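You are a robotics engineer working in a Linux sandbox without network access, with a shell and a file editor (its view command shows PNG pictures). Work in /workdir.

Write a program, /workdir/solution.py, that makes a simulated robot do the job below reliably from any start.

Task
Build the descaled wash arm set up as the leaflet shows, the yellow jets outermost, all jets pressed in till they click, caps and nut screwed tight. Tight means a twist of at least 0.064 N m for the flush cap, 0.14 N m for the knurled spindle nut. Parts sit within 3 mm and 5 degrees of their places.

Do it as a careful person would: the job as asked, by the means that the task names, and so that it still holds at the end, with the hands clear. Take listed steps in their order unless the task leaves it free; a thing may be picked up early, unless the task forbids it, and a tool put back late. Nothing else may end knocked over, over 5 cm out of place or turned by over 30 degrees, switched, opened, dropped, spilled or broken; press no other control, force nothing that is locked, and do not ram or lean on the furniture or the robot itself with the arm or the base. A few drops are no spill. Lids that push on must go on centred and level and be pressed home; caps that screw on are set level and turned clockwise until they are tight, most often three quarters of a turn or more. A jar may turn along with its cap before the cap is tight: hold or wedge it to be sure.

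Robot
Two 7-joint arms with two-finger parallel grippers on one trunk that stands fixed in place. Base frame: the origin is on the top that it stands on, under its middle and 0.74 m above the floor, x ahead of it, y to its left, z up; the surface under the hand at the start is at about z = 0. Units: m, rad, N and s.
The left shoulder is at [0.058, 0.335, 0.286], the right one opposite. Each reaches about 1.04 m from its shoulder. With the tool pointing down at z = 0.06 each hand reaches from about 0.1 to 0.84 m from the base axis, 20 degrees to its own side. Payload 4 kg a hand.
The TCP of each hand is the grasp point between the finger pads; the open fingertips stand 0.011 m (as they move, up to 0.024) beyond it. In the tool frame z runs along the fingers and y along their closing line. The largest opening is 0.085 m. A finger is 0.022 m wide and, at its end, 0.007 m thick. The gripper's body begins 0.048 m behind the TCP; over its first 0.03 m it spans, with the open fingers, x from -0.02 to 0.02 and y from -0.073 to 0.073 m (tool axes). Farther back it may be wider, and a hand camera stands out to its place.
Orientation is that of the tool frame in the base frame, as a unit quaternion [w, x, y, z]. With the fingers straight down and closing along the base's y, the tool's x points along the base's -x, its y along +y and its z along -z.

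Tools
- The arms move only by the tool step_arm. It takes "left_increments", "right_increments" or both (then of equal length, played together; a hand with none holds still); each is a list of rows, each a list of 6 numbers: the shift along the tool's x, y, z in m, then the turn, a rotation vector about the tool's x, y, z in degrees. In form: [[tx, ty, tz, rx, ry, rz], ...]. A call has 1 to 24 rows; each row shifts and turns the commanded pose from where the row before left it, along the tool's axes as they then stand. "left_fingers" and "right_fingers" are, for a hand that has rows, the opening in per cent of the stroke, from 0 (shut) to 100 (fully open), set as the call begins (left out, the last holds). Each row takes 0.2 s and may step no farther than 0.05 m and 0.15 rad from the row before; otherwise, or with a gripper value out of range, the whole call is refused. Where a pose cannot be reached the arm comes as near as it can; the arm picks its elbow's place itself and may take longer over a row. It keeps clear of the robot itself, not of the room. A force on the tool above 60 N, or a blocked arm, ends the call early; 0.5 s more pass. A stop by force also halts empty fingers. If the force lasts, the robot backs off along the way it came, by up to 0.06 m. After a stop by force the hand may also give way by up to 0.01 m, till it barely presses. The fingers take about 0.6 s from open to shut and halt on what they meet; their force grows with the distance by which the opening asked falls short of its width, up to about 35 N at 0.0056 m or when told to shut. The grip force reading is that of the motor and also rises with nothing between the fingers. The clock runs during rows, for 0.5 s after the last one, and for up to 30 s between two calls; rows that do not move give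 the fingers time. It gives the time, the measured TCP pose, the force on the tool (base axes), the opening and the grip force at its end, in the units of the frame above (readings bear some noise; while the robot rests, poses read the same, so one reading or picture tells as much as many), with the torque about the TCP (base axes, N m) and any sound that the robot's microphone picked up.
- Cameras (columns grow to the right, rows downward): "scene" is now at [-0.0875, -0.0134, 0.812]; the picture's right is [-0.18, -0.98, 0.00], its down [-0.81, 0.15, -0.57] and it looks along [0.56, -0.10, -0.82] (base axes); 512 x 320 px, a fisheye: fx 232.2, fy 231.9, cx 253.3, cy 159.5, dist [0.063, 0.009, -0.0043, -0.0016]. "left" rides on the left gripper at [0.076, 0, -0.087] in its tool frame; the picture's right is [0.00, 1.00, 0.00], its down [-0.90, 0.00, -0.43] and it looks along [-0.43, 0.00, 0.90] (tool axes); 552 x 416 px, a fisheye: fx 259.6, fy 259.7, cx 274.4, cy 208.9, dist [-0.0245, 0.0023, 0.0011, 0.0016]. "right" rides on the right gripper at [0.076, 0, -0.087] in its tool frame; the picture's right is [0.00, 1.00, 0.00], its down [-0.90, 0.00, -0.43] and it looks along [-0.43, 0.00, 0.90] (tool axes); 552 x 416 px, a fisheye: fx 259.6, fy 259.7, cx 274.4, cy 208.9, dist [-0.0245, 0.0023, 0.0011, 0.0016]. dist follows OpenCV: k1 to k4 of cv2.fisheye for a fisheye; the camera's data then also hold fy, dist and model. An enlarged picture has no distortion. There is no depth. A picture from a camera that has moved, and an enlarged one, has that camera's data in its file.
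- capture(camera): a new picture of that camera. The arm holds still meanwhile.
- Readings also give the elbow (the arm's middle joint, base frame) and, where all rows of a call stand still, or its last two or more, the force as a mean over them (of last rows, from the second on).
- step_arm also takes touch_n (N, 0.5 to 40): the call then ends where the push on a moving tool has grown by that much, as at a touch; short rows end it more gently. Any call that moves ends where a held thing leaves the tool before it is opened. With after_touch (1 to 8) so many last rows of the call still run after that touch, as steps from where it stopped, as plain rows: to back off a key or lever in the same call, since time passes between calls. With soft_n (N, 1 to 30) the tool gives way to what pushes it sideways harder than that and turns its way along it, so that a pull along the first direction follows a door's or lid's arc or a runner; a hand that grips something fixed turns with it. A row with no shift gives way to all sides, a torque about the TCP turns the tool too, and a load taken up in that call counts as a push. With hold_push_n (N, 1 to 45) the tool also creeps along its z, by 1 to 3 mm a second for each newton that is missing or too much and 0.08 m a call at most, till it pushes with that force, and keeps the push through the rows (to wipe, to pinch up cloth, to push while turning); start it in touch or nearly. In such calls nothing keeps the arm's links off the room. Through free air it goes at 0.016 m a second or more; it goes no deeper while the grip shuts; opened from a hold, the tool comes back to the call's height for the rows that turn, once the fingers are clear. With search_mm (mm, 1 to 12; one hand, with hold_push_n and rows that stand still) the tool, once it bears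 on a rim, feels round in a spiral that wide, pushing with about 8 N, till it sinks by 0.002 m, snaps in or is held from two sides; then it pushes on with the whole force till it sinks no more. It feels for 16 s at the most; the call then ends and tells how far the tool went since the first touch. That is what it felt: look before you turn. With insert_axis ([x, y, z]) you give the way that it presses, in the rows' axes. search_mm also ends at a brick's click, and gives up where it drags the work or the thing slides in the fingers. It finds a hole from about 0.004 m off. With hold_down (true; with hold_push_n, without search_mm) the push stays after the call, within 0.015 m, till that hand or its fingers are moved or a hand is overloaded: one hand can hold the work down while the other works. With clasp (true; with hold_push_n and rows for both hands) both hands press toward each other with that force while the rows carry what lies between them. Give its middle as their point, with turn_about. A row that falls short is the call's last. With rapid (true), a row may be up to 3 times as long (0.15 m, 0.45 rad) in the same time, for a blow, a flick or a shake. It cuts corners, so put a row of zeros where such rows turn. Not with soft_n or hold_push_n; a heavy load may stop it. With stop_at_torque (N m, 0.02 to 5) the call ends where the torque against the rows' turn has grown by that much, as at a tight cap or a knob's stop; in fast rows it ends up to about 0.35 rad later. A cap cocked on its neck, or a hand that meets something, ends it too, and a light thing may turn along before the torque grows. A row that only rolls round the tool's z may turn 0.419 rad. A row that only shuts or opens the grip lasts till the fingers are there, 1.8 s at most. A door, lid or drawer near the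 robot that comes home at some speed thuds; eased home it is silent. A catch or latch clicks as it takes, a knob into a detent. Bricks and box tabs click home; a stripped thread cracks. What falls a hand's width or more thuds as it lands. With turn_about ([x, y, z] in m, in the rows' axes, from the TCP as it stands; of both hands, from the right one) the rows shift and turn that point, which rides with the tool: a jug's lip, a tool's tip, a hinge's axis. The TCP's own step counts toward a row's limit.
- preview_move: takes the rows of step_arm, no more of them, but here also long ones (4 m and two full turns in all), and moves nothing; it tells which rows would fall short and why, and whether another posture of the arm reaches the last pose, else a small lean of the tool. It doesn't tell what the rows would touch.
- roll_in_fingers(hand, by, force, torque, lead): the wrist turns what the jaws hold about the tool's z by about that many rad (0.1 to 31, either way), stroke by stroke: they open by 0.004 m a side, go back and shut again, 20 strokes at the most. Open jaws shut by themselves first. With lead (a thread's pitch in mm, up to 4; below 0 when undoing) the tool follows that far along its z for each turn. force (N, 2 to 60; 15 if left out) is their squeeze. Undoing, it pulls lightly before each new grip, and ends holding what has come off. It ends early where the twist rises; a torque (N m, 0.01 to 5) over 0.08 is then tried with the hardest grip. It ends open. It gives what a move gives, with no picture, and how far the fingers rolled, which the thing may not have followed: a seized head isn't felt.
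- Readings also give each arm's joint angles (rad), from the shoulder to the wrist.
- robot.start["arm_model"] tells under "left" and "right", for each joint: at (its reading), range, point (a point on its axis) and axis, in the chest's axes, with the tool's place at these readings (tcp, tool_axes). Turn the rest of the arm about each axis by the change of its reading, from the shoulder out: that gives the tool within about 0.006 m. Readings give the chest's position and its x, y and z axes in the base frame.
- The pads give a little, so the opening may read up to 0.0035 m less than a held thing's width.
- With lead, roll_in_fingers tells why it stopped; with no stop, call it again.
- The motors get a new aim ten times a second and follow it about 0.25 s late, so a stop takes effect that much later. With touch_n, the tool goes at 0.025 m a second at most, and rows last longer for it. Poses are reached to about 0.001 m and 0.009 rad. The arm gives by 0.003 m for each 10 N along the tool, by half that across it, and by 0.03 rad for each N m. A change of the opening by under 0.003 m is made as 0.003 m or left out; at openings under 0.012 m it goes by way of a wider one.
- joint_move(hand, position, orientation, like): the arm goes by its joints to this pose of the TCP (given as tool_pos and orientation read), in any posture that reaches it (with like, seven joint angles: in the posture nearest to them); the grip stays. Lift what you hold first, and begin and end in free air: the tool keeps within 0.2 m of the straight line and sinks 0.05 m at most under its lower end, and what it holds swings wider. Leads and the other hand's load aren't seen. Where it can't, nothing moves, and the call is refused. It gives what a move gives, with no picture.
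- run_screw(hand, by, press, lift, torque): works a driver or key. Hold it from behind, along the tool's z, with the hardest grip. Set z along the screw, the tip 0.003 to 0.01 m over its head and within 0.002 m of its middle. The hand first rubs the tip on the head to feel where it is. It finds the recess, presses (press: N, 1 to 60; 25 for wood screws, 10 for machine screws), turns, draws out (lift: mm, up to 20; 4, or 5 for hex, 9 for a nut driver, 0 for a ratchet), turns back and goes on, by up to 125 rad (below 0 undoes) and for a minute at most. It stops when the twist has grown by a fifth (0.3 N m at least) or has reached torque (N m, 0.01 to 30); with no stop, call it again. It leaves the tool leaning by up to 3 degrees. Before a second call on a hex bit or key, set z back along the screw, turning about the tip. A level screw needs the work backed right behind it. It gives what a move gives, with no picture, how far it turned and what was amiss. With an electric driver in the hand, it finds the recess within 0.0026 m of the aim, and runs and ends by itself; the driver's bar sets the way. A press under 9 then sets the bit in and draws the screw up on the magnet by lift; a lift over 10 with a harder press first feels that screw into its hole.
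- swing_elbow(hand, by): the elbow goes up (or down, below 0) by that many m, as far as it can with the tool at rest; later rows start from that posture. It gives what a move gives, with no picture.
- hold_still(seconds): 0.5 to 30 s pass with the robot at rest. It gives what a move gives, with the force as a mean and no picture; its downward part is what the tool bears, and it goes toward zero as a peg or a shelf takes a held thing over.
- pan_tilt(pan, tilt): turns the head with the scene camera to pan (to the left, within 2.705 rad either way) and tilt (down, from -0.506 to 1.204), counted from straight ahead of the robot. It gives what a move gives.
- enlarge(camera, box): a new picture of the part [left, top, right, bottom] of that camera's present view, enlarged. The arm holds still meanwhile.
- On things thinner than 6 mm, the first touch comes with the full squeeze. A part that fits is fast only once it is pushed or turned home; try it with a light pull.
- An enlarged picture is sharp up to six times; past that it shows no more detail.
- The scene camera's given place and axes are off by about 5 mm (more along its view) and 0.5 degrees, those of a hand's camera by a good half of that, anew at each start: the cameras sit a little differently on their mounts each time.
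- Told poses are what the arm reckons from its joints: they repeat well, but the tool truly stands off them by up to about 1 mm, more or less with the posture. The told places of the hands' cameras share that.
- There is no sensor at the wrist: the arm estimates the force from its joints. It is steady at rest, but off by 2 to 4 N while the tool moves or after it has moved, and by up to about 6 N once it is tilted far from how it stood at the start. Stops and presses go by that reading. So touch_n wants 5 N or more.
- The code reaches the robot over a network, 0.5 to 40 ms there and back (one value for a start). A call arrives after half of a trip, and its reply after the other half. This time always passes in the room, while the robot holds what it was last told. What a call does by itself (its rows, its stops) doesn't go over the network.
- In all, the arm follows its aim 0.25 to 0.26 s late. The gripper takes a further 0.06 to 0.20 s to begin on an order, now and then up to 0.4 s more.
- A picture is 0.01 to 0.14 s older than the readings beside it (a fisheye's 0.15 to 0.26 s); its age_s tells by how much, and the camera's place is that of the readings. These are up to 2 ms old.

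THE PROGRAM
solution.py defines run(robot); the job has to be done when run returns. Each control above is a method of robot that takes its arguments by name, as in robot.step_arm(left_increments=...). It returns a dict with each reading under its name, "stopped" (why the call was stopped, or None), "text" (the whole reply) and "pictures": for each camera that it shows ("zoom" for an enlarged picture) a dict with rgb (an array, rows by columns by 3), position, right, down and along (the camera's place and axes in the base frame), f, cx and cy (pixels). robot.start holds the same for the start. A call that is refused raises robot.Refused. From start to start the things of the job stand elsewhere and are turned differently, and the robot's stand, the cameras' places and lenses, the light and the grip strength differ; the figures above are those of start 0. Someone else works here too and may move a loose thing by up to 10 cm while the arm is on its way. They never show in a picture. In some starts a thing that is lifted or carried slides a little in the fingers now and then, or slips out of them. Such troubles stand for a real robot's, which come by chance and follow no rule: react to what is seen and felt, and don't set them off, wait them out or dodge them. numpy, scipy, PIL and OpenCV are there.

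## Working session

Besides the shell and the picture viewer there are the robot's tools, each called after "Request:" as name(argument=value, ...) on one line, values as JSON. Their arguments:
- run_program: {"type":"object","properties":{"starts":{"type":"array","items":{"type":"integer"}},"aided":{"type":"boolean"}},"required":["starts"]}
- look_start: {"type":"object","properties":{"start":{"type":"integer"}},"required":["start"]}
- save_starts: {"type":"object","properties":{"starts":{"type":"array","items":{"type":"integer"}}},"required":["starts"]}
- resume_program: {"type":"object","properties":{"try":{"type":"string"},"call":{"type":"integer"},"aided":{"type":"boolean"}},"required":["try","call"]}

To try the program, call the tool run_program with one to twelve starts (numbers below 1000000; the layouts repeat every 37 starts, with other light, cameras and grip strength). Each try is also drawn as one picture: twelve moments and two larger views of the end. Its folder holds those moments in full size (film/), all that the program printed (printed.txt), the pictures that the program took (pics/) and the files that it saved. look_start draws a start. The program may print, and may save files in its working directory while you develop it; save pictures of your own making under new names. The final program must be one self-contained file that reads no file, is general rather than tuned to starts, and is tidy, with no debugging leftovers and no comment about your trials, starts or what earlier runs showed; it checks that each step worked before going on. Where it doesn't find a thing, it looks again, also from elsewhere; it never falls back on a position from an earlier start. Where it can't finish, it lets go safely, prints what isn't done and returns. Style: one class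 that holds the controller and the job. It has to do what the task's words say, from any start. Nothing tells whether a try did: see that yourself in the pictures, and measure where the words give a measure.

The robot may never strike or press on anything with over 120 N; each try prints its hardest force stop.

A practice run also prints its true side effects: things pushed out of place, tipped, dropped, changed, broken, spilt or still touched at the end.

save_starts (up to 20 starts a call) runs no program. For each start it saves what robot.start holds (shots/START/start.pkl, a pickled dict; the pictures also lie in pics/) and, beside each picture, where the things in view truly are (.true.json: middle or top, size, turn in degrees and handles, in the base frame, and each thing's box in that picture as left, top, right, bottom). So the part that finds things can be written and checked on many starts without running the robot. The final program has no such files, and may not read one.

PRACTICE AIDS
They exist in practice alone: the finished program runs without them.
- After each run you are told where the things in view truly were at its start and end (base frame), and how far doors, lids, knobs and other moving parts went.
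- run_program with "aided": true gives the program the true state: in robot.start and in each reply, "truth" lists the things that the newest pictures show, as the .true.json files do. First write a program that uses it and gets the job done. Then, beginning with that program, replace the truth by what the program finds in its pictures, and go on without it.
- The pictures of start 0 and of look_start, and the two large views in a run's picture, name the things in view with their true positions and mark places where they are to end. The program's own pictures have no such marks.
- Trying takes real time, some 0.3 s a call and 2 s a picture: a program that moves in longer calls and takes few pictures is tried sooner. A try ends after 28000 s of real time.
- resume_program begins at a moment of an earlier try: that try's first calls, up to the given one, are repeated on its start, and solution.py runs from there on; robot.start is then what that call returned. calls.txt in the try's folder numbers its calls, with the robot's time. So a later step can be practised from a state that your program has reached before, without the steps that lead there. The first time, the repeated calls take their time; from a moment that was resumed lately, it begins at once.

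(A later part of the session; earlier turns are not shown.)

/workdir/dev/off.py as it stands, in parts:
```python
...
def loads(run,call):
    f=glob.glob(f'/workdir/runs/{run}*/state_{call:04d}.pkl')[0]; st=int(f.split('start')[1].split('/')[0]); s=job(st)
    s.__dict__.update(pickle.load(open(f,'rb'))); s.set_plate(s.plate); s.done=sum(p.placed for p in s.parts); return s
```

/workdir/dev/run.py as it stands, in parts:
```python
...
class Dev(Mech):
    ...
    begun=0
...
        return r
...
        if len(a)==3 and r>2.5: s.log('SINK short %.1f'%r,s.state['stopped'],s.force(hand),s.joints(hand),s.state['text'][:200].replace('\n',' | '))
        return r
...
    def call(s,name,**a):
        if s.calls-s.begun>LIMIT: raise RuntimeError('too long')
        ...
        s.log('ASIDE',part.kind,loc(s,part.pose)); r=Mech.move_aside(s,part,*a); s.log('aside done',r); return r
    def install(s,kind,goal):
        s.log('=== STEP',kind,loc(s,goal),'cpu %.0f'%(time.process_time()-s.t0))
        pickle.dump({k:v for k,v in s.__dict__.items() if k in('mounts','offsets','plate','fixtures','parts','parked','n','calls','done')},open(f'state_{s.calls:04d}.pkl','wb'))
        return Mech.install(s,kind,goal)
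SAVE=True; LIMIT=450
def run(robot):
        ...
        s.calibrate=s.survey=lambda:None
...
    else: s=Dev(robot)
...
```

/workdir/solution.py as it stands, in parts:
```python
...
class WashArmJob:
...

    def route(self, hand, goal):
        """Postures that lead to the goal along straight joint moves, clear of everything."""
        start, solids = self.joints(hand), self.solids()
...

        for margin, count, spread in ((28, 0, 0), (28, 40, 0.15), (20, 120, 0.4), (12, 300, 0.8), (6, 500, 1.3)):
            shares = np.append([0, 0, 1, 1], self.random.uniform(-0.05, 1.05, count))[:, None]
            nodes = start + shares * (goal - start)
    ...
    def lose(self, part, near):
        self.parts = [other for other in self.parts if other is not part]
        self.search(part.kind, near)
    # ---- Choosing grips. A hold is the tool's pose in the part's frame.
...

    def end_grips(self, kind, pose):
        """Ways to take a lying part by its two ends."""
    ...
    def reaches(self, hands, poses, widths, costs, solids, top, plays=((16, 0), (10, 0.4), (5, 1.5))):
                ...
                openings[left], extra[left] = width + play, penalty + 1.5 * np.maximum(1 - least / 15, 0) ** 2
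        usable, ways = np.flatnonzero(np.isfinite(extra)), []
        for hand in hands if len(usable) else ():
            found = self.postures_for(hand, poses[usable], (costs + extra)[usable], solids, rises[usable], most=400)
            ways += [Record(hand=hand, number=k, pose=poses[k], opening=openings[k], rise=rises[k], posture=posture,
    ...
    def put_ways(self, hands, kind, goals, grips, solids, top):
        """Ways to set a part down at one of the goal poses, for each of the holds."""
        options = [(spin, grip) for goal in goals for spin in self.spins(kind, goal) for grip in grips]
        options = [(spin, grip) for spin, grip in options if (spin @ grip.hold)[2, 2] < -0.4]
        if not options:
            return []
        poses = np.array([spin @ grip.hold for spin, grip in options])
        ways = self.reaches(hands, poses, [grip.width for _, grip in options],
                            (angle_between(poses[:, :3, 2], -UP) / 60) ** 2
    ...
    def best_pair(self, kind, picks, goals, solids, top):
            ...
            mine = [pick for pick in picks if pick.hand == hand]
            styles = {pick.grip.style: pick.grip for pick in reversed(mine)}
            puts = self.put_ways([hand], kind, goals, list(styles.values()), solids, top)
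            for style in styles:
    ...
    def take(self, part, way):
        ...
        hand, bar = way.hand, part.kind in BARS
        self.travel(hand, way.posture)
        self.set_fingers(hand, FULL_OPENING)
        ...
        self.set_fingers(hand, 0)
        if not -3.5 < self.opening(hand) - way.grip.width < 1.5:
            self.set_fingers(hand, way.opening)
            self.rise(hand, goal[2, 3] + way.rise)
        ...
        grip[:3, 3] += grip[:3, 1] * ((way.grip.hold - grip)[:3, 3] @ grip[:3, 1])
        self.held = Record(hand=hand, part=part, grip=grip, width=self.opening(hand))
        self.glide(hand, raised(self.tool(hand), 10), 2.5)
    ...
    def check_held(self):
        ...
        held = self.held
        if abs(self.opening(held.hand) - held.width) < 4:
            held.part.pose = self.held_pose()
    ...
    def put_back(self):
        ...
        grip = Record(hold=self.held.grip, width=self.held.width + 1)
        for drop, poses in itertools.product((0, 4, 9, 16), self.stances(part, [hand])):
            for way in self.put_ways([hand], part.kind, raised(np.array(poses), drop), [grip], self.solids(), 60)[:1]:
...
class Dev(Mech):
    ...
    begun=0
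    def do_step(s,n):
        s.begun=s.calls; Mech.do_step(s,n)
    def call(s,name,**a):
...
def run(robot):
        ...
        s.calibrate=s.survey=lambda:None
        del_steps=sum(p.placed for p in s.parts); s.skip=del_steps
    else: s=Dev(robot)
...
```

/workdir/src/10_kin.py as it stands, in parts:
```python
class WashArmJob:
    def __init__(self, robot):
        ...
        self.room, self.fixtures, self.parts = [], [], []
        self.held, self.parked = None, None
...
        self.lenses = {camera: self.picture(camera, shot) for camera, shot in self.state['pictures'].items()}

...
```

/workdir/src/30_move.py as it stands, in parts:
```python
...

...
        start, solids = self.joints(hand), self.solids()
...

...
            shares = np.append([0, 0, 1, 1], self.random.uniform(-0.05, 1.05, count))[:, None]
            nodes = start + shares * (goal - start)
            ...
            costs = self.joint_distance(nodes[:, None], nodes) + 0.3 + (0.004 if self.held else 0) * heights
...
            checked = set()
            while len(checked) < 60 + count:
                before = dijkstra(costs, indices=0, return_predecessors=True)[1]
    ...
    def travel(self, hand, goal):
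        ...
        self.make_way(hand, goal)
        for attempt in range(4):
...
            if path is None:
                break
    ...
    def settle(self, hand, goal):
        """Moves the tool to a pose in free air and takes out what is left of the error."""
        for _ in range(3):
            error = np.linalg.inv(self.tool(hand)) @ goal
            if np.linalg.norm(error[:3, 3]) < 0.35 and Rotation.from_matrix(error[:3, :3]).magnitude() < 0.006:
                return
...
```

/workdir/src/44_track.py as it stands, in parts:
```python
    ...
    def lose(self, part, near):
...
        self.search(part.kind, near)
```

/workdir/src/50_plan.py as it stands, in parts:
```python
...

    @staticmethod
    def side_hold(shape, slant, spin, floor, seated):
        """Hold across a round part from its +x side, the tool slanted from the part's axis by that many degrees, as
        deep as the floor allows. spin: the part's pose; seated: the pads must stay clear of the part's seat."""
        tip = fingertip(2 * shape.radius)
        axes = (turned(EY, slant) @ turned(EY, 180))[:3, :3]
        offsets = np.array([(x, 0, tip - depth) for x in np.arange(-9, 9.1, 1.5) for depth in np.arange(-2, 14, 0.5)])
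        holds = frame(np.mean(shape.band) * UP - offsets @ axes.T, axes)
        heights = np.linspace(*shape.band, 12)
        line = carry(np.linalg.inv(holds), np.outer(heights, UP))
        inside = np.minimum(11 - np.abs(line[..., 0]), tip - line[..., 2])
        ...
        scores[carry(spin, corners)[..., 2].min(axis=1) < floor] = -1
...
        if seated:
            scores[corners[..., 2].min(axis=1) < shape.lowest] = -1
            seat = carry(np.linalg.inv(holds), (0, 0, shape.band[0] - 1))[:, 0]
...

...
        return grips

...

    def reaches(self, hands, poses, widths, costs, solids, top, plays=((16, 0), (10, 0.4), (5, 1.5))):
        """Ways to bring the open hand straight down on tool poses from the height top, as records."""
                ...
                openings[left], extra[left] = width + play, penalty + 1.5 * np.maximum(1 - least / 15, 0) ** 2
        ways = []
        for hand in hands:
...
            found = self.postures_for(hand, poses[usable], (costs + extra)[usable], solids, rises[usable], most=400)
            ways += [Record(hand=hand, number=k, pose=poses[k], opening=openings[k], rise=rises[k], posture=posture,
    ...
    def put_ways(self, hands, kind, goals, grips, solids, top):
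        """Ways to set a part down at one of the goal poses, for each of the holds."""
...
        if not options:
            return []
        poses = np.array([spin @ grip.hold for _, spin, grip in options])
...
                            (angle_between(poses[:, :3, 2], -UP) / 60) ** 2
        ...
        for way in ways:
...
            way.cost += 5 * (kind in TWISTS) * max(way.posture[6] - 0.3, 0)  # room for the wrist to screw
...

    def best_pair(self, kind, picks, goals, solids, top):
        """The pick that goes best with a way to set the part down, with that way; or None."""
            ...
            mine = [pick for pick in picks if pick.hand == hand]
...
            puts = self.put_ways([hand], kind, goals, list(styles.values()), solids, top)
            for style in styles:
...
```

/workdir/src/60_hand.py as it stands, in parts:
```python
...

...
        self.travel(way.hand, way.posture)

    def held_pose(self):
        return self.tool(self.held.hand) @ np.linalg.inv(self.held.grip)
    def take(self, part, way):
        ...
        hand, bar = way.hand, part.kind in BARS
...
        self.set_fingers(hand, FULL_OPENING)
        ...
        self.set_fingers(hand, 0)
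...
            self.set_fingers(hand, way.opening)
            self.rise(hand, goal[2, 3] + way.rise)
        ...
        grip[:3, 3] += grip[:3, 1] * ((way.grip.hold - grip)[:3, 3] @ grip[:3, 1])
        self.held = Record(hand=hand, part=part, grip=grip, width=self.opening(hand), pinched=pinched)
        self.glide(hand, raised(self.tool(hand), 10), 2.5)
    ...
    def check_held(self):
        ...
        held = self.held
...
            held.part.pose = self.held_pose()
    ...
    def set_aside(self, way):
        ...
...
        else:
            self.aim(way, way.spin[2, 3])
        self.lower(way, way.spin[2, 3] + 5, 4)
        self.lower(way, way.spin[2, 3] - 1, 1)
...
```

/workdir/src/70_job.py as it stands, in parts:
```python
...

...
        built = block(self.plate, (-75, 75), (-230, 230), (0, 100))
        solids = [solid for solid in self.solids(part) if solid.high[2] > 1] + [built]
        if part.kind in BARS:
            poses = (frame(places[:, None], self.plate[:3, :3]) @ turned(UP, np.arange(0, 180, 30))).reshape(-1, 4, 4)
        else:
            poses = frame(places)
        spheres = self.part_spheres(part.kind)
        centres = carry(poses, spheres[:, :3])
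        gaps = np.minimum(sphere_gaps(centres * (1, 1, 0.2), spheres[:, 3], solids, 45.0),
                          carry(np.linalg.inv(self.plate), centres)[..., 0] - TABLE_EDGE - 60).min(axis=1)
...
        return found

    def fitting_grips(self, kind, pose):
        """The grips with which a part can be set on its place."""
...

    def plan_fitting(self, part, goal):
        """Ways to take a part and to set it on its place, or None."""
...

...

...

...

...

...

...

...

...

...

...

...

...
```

```bash
cd /workdir; cat > /tmp/e.py <<'EOF'
from ed import *
D='src/00_head.py'; H='src/60_hand.py'; J='src/70_job.py'; P='src/50_plan.py'; M='src/30_move.py'
between(P,"    def end_grips(","    def reaches(",'''    def pinches(self, kind, pose):
        """Ways to take a lying part across whichever sides come. It may turn in such a grip, so they serve just to
        shift it."""
        spin, floor, grips = along(pose[:3, 3], pose[:3, 2]), self.foot_level(kind, pose), []
        points = carry(spin, SHAPES[kind].rings.reshape(-1, 3))
        heading = math.degrees(math.atan2(spin[1, 2], spin[0, 2]))
        for yaw, lean in itertools.product(range(0, 360, 15), (0, -15, 15, -30, 30, -45, 45, -60, 60)):
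            axes = (turned(UP, heading + yaw) @ turned(EY, 180 + lean))[:3, :3]
            across = points @ axes[:, 1]
            first, second = (points[np.abs(across - end) < 0.7].mean(axis=0) for end in (across.min(), across.max()))
            width, skew = math.ceil(np.ptp(across)), abs((first - second) @ axes[:, 0])
            for shift, shy in itertools.product((0, -3.5, 3.5, -7, 7), (1.5, 4.5)):
                tip = (first + second) / 2 + shift * axes[:, 0]
                depth = min((floor + shy + 11 * abs(axes[2, 0]) - tip[2]) / axes[2, 2], 12)
                if depth > 2.5 and abs(shift) + skew / 2 < 10.5:
                    hold = np.linalg.inv(spin) @ frame(tip + (depth - fingertip(width)) * axes[:, 2], axes)
                    grips.append(Record(spin=spin, hold=hold, width=width, style=('pinch', yaw, lean, shift, shy),
                                        cost=skew / 8 + (lean / 60) ** 2 + abs(shift) / 10 + 0.1 * shy))
        return grips

''')
sub(P,"""        if seated:
            scores[corners""","""        if slant > 90:
            scores[corners[..., 0].min(axis=1) < 1.3 - shape.radius] = -1  # the part can only be laid down
        if seated:
            scores[corners""")
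sub(P,"""        usable, ways = np.flatnonzero(np.isfinite(extra)), []
        for hand in hands if len(usable) else ():
            found =""","""        ways = []
        for hand in hands:
            usable = np.flatnonzero(np.isfinite(extra) & ~self.has_failed(hand, poses))
            found =""")
sub(P,"    def reaches(",'''    def has_failed(self, hand, poses):
        """Which tool poses are much like one that has not worked in this step."""
        failed = np.zeros(len(poses), bool)
        for way in self.setbacks:
            error = np.linalg.inv(way.pose) @ poses
            failed |= (way.hand == hand) & (np.linalg.norm(error[:, :3, 3], axis=1) < 25) & (
                np.trace(error, axis1=1, axis2=2) > 3.75)
        return failed

    def reaches(''')
sub(P,"""            styles = {pick.grip.style: pick.grip for pick in reversed(mine)}
""","""            styles = self.styles(pick.grip for pick in mine)
""")
sub(P,"    def best_pair(",'''    @staticmethod
    def styles(grips):
        """The first grip of each of the first styles."""
        styles = {}
        for grip in grips:
            if len(styles) < 26:
                styles.setdefault(grip.style, grip)
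        return styles

    def best_pair(''')
between(J,"    def free_places(","    def fitting_grips",'''    def free_places(self, part, hand):
        """Poses in which a part can be set down on the open table near it, handy for a hand or for both."""
        places = table_grid(self.plate, (-180, 261), (-460, 461), 20, 0).reshape(-1, 3)
        built = block(self.plate, (-75, 75), (-230, 230), (0, 100))
        solids = [solid for solid in self.solids(part) if solid.high[2] > 1] + [built]
        if part.kind in BARS:
            poses = (frame(places[:, None], self.plate[:3, :3]) @ turned(UP, np.arange(0, 180, 30))).reshape(-1, 4, 4)
        else:
            poses = frame(places)
        spheres = self.part_spheres(part.kind)
        centres = carry(poses, spheres[:, :3])
        gaps = np.minimum(sphere_gaps(centres * (1, 1, 0.2), spheres[:, 3], solids, 45.0),
                          carry(np.linalg.inv(self.plate), centres)[..., 0] - TABLE_EDGE - 60).min(axis=1)
        places, found = poses[:, :3, 3], []
        costs = np.where(gaps < 12, np.inf, np.linalg.norm(places - part.pose[:3, 3], axis=1) / 250 - gaps / 15)
        for hands in ([hand], HANDS) * 3:
            totals = costs + sum(((np.linalg.norm((places - self.arms[each].base)[:, :2], axis=1) - 480) / 150) ** 4
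                                 for each in hands)
            if np.isfinite(totals.min()):
                found.append(poses[np.argmin(totals)])
                costs[np.linalg.norm(places - found[-1][:3, 3], axis=1) < 70] = np.inf
        return found

''')
between(J,"    def plan_fitting(","    def rim(",'''    def plan_fitting(self, part, goal):
        """Ways to take a part and to set it on its place, or None."""
        solids = self.solids(part)
        picks = self.pick_ways(self.fitting_grips(part.kind, part.pose), solids)
        return self.best_pair(part.kind, picks, [goal], solids, self.rim(part.kind, goal) + 35)

''')
between(J,"    def stances(","    def put_back",'''    def stances(self, part, hand):
        """Lists of poses in which to lay a part aside: the right way up, or else lying."""
        places = self.free_places(part, hand)
        stances = [places] if 'jet' not in part.kind or part.pose[2, 2] > 0.7 else []
        if part.kind in SHAPES:
            lying = frame((-SHAPES[part.kind].height / 2, 0, SHAPES[part.kind].radius)) @ turned(EY, 90)
            stances.append([place @ turned(UP, yaw) @ lying for place in places for yaw in range(0, 360, 30)])
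        return stances if places else []

    def ready_poses(self, part, poses):
        """Of a list of like poses, the best from which a part can go straight to the next place for its kind."""
        kind, solids, options = part.kind, self.solids(part), []
        goal = next(self.goal(y, z) for each, y, z in STEPS[self.done:] if each == kind)
        grips = self.styles(sorted(self.fitting_grips(kind, poses[0]), key=lambda grip: grip.cost))
        for hand in HANDS:
            puts = {way.grip.style: way for way in reversed(
                self.put_ways([hand], kind, [goal], grips.values(), solids, self.rim(kind, goal) + 35))}
            options += [(way.cost + way.grip.cost + puts[way.grip.style].cost, way.goal) for way in self.put_ways(
                [hand], kind, poses, [grips[style] for style in puts], solids, 70)]
        return [poses[k] for k in {k for cost, k in options if cost < min(options)[0] + 1.2}]

    def loose_picks(self, part, solids):
        """Yields lists of ways to take a part in any manner, the surer ones first."""
        yield self.pick_ways(self.grips(part.kind, part.pose, (0, 22) if part.kind in BARS else range(0, 181, 15), False),
                             solids)
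        if abs(part.pose[2, 2]) < 0.7:
            yield self.pick_ways(self.pinches(part.kind, part.pose), solids)

    def plan_aside(self, part):
        """Ways to take a part and to lay it where it is easy to take, or None."""
        solids = self.solids(part)
        for picks in filter(None, self.loose_picks(part, solids)):
            stances = self.stances(part, picks[0].hand)
            for poses in itertools.chain((self.ready_poses(part, poses) for poses in stances), stances):
                ways = self.best_pair(part.kind, picks, poses, solids, 60)
                if ways:
                    return ways
        return None

    def move_aside(self, part):
        """Lays a part where it is easy to take; tells whether there is a way to."""
        ways = self.plan_aside(part)
        if ways:
            self.take(part, ways[0])
            self.set_aside(ways[1])
        return bool(ways)

    def make_room(self, place, *but):
        """Moves aside the loose part that is nearest to a place; tells whether there is one."""
        near = [(sphere_gaps(place[None], 0, self.part_solids(part.kind, part.pose), 90.0)[0], k)
                for k, part in enumerate(self.parts) if not part.placed and not any(part is other for other in but)]
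        return any(self.move_aside(self.parts[k]) for gap, k in sorted(near) if gap < 90)

''')
sub(J,"self.stances(part, [hand])","self.stances(part, hand)")
between(J,"    def fetch(","    def set_on(",'''    def fetch(self, kind, goal):
        """Takes a loose part of a kind so that it can go on its place; gives the way to set it there."""
        self.search(kind)
        for _ in range(5):
            loose = sorted((part for part in self.parts if part.kind == kind and not part.placed),
                           key=lambda part: np.linalg.norm((part.pose - goal)[:3, 3]))
            for part in loose:
                ways = self.plan_fitting(part, goal)
                if ways:
                    self.take(part, ways[0])
                    return ways[1]
            if not self.pick_ways(self.fitting_grips(kind, goal), self.solids(*loose)):
                moved = self.make_room(goal[:3, 3])
            else:
                moved = (any(self.move_aside(part) for part in loose)
                         or any(self.make_room(self.middle(part), part) for part in loose))
            if not moved:
                break
        raise Trouble(f'no {kind} is found that a hand can take')

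    def clear_plate(self):
        """Moves away what would be in the way of the wash arms, or out of reach beside them."""
        built = [block(self.plate, (-30, 30), (-207, 207), (0, 120))]
        for part in [part for part in self.parts if not part.placed and part.kind != 'wide arm']:
            spheres = self.part_spheres(part.kind)
            gap = sphere_gaps(carry(part.pose, spheres[:, :3]), spheres[:, 3], built, 90.0).min()
            if gap < 0 or gap < 90 and not any(self.loose_picks(part, self.solids(part) + built)):
                if not self.move_aside(part) and self.make_room(self.middle(part), part):
                    self.move_aside(part)

''')
between(J,"    def goal(",None,'''    def goal(self, y, z):
        """A part's place: on the spindle, or on the wide arm as that lies."""
        arm = next((part.pose for part in self.parts if y and part.placed and part.kind == 'wide arm'), self.plate)
        ahead = arm[:3, 1] * np.sign(arm[:3, 1] @ self.plate[:3, 1])
        return frame((*(arm[:2, 3] + y * ahead[:2]), z), self.plate[:3, :3])

    def do_step(self):
        """Carries out the next step of the leaflet, trying again in other ways after mishaps."""
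        kind, y, z = STEPS[self.done]
        self.setbacks = []
        for _ in range(10):
            self.attempt = None
            try:
                if self.held:
                    self.put_back()
                return self.install(kind, self.goal(y, z))
            except Trouble as trouble:
                print(f'{kind}: {trouble}')
                self.setbacks = self.setbacks + [self.attempt] if self.attempt else []
        raise Trouble(f'the {kind} could not be fitted')

    def build(self):
        self.calibrate()
        self.survey()
        while self.done < len(STEPS):
            self.do_step()
            self.done += 1
''')
sub(P,"""        options = [(spin, grip) for goal in goals for spin in self.spins(kind, goal) for grip in grips]
        options = [(spin, grip) for spin, grip in options if (spin @ grip.hold)[2, 2] < -0.4]
""","""        options = [(k, spin, grip) for k, goal in enumerate(goals) for spin in self.spins(kind, goal) for grip in grips
                   if spin[2, :3] @ grip.hold[:3, 2] < -0.4]
""")
sub(P,"for spin, grip in options])\n        ways = self.reaches(hands, poses, [grip.width for _, grip in options],","for _, spin, grip in options])\n        ways = self.reaches(hands, poses, [grip.width for _, _, grip in options],")
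sub(P,"way.spin, way.grip = options[way.number]","way.goal, way.spin, way.grip = options[way.number]")
sub('src/10_kin.py',"        self.held, self.parked = None, None\n","        self.held, self.parked = None, None\n        self.done, self.attempt, self.setbacks = 0, None, []\n")
t=open(H).read()
t=t.replace("self.travel(hand, way.posture)","self.approach(way)").replace("self.travel(way.hand, way.posture)","self.approach(way)")
open(H,'w').write(t)
sub(H,"    def held_pose(","""    def approach(self, way):
        self.attempt = way
        self.travel(way.hand, way.posture)

    def held_pose(""")
sub(H,"""        if not -3.5 < self.opening(hand) - way.grip.width < 1.5:
""","""        pinched = way.grip.style[0] == 'pinch'
        if not (-14 if pinched else -3.5) < self.opening(hand) - way.grip.width < 1.5:
""")
sub(H,"grip=grip, width=self.opening(hand))","grip=grip, width=self.opening(hand), pinched=pinched)")
sub(H,"""        self.aim(way, way.spin[2, 3])
""","""        if self.held.pinched:
            self.settle(way.hand, self.over(way, way.spin[2, 3] + 25))
        else:
            self.aim(way, way.spin[2, 3])
""")
sub(H,"if abs(self.opening(held.hand) - held.width) < 4:","if (12 if held.pinched else held.width - 4) < self.opening(held.hand) < held.width + 4:")
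sub('src/44_track.py',"""        self.parts = [other for other in self.parts if other is not part]
""","""        self.parts, self.attempt = [other for other in self.parts if other is not part], None
""")
sub(M,'''    def route(self, hand, goal):
        """Postures that lead to the goal along straight joint moves, clear of everything."""''','''    def route(self, hand, goal, detour=False):
        """Postures that lead to the goal along straight joint moves, clear of everything. detour: not the plain way."""''')
sub(M,"""        for margin, count, spread in ((28, 0, 0), (28, 40, 0.15), (20, 120, 0.4), (12, 300, 0.8), (6, 500, 1.3)):
""","""        tries = ((28, 0, 0), (28, 40, 0.15), (20, 120, 0.4), (12, 300, 0.8), (6, 500, 1.3))
        for margin, count, spread in tries[2 * detour:]:
""")
sub(M,"""            checked = set()
""","""            costs[0, 1] += 9 * detour
            checked = set()
""")
sub(M,"""        for _ in range(3):
            path = self.route(hand, goal)
""","""        for attempt in range(4):
            path = self.route(hand, goal, attempt > 0)
""")
R='dev/run.py'
sub(R,"""    def do_step(s,n):
        s.begun=s.calls; Mech.do_step(s,n)""","""    def joint_leg(s,hand,posture):
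        q=s.joints(hand); r=Mech.joint_leg(s,hand,posture)
        if not r: s.log('LEG',hand,q.tolist(),np.round(posture,3).tolist(),'now',s.joints(hand).tolist(),'other',s.joints(HANDS[hand=='left']).tolist())
        return r
    def sink(s,hand,*a):
        r=Mech.sink(s,hand,*a)
        if len(a)==3 and r>2.5: s.log('SINK short %.1f'%r,s.state['stopped'],s.force(hand),s.joints(hand),s.state['text'][:200].replace('\\n',' | '))
        return r
    def do_step(s):
        s.begun=s.calls; Mech.do_step(s)""")
sub(R,"""    skip=0
    def install(s,kind,goal):
        if s.skip: s.skip-=1; return
""","""    def install(s,kind,goal):
""")
sub(R,"del_steps=sum(p.placed for p in s.parts); s.skip=del_steps","s.done=sum(p.placed for p in s.parts); s.begun=s.calls")
sub('dev/off.py',"s.set_plate(s.plate); return s","s.set_plate(s.plate); s.done=sum(p.placed for p in s.parts); return s")
EOF
./pp /tmp/e.py; cat > /tmp/a.py <<'EOF'
from off import *
for st,xy in ((5,(-1,-115)),(7,(31,-217)),(10,(-67,-7)),(11,(12,-169)),(6,(240,-128))):
  fs=sorted(glob.glob(f'/workdir/runs/030_start{st}/state_*.pkl'))
  for f in (fs[1],fs[-1]) if st!=6 else fs[-1:]:
    s=loads(f'030_start{st}',int(f[-8:-4])); P=carry(s.plate,(*xy,12))
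    p=min(s.parts,key=lambda p:np.linalg.norm(p.pose[:3,3]-P)); t=time.time()
    w=s.plan_aside(p)
    print(st,s.done,p.kind,loc(s,p.pose),w and (w[0].hand,w[0].grip.style,round(w[0].cost,1),w[0].opening,loc(s,w[1].spin)),'%.1fs'%(time.time()-t))
    if w:
        p.pose=w[1].spin; goal=next(s.goal(y,z) for e,y,z in STEPS[s.done:] if e==p.kind); r=s.plan_fitting(p,goal); print('     then',r and (r[0].hand,r[0].grip.style,round(r[0].cost,1),round(r[1].cost,1)))
EOF
./pp /tmp/a.py
```

```text
5 1 red jet (-1.3 -115.3 19.8|0.77 -0.64 0.00 y-40.17) ('left', ('pinch', 120, 15, 0, 1.5), np.float64(1.0), np.float64(44.0), '(233.5 28.7 9.5|0.50 0.87 0.00 y60.05)') 1.7s
     then ('left', (64, 0), np.float64(2.1), np.float64(1.4))
5 6 red jet (-1.3 -115.3 19.8|0.77 -0.64 0.00 y-40.17) None 0.1s
7 1 red jet (31.2 -217.3 26.6|0.01 0.01 -1.00 y5.08) ('left', (150, 0), np.float64(2.5), np.float64(35.0), '(-168.7 -13.5 9.5|-0.87 -0.50 0.00 y29.89)') 0.6s
     then ('left', (45, 0), np.float64(2.6), np.float64(0.7))
7 6 red jet (31.2 -217.3 26.6|0.01 0.01 -1.00 y5.08) ('right', (120, 1), np.float64(5.7), np.float64(29.0), '(106.5 -448.8 9.5|-0.50 -0.87 0.00 y59.89)') 0.7s
     then ('right', (45, 0), np.float64(1.8), np.float64(0.6))
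10 1 yellow jet (-66.9 -7.4 9.9|0.75 0.66 0.00 y42.99) ('right', ('pinch', 105, 0, -3.5, 1.5), np.float64(2.3), np.float64(44.0), '(248.7 -313.5 9.5|0.87 -0.50 0.00 y-29.96)') 1.2s
     then ('right', (55, 0), np.float64(2.1), np.float64(1.0))
10 8 yellow jet (-66.9 -7.4 9.9|0.75 0.66 0.00 y42.99) ('right', ('pinch', 105, 0, -3.5, 1.5), np.float64(2.3), np.float64(44.0), '(187.0 -420.0 9.5|1.00 0.00 0.00 y0.04)') 1.2s
     then ('left', (64, 0), np.float64(2.3), np.float64(1.4))
11 1 red jet (12.5 -168.9 19.8|0.91 -0.42 0.00 y-68.50) ('right', ('pinch', 0, 15, -7, 1.5), np.float64(1.3), np.float64(36.0), '(146.5 -428.8 9.5|-0.50 -0.87 0.00 y59.91)') 1.5s
     then ('right', (45, 0), np.float64(1.8), np.float64(0.6))
11 6 red jet (12.5 -168.9 19.8|0.91 -0.42 0.00 y-68.50) None 0.1s
6 6 red jet (240.7 -127.9 9.8|0.68 -0.73 0.01 y-47.14) ('right', ('pinch', 210, 15, 0, 1.5), np.float64(1.3), np.float64(39.0), '(213.5 -188.7 9.5|0.50 -0.87 0.00 y-60.06)') 1.7s
     then ('right', (55, 0), np.float64(2.2), np.float64(1.0))
```

```bash
cd /workdir; ls; wc -l src/*; cat mk; cat dev/build.py; df -h . | tail -1
```

```text
__pycache__
dev
mk
pics
pp
runs
shots
solution.py
src
start0
   283 src/00_head.py
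   111 src/10_kin.py
   118 src/20_world.py
   147 src/30_move.py
    94 src/40_pic.py
    62 src/41_look.py
   142 src/42_fit.py
   149 src/43_find.py
   107 src/44_track.py
   186 src/50_plan.py
   228 src/60_hand.py
   214 src/70_job.py
  1841 total
#!/bin/bash
# ./mk [run call]  builds the dev program, optionally for a resume
cd /workdir; python3 dev/build.py mech.py run.py
if [ -n "$1" ]; then echo "RESUME=('$1',$2)" >> solution.py; fi
python3 -m py_compile solution.py
import sys,glob
def build(extra=(),final=False):
    txt=''.join(open(f).read() for f in sorted(glob.glob('/workdir/src/[0-9]*.py')))
    for e in extra: txt+='\n\n'+open('/workdir/dev/'+e).read()
    return txt
def load(extra=()):
    import types
    txt=build(extra); open('/tmp/built.py','w').write(txt)
    m=types.ModuleType('sol'); exec(compile(txt,'/tmp/built.py','exec'),m.__dict__); return m
if __name__=='__main__':
    open('/workdir/solution.py','w').write(build(sys.argv[1:]))
/dev/vda        252G  5.6G   76G   7% /
```

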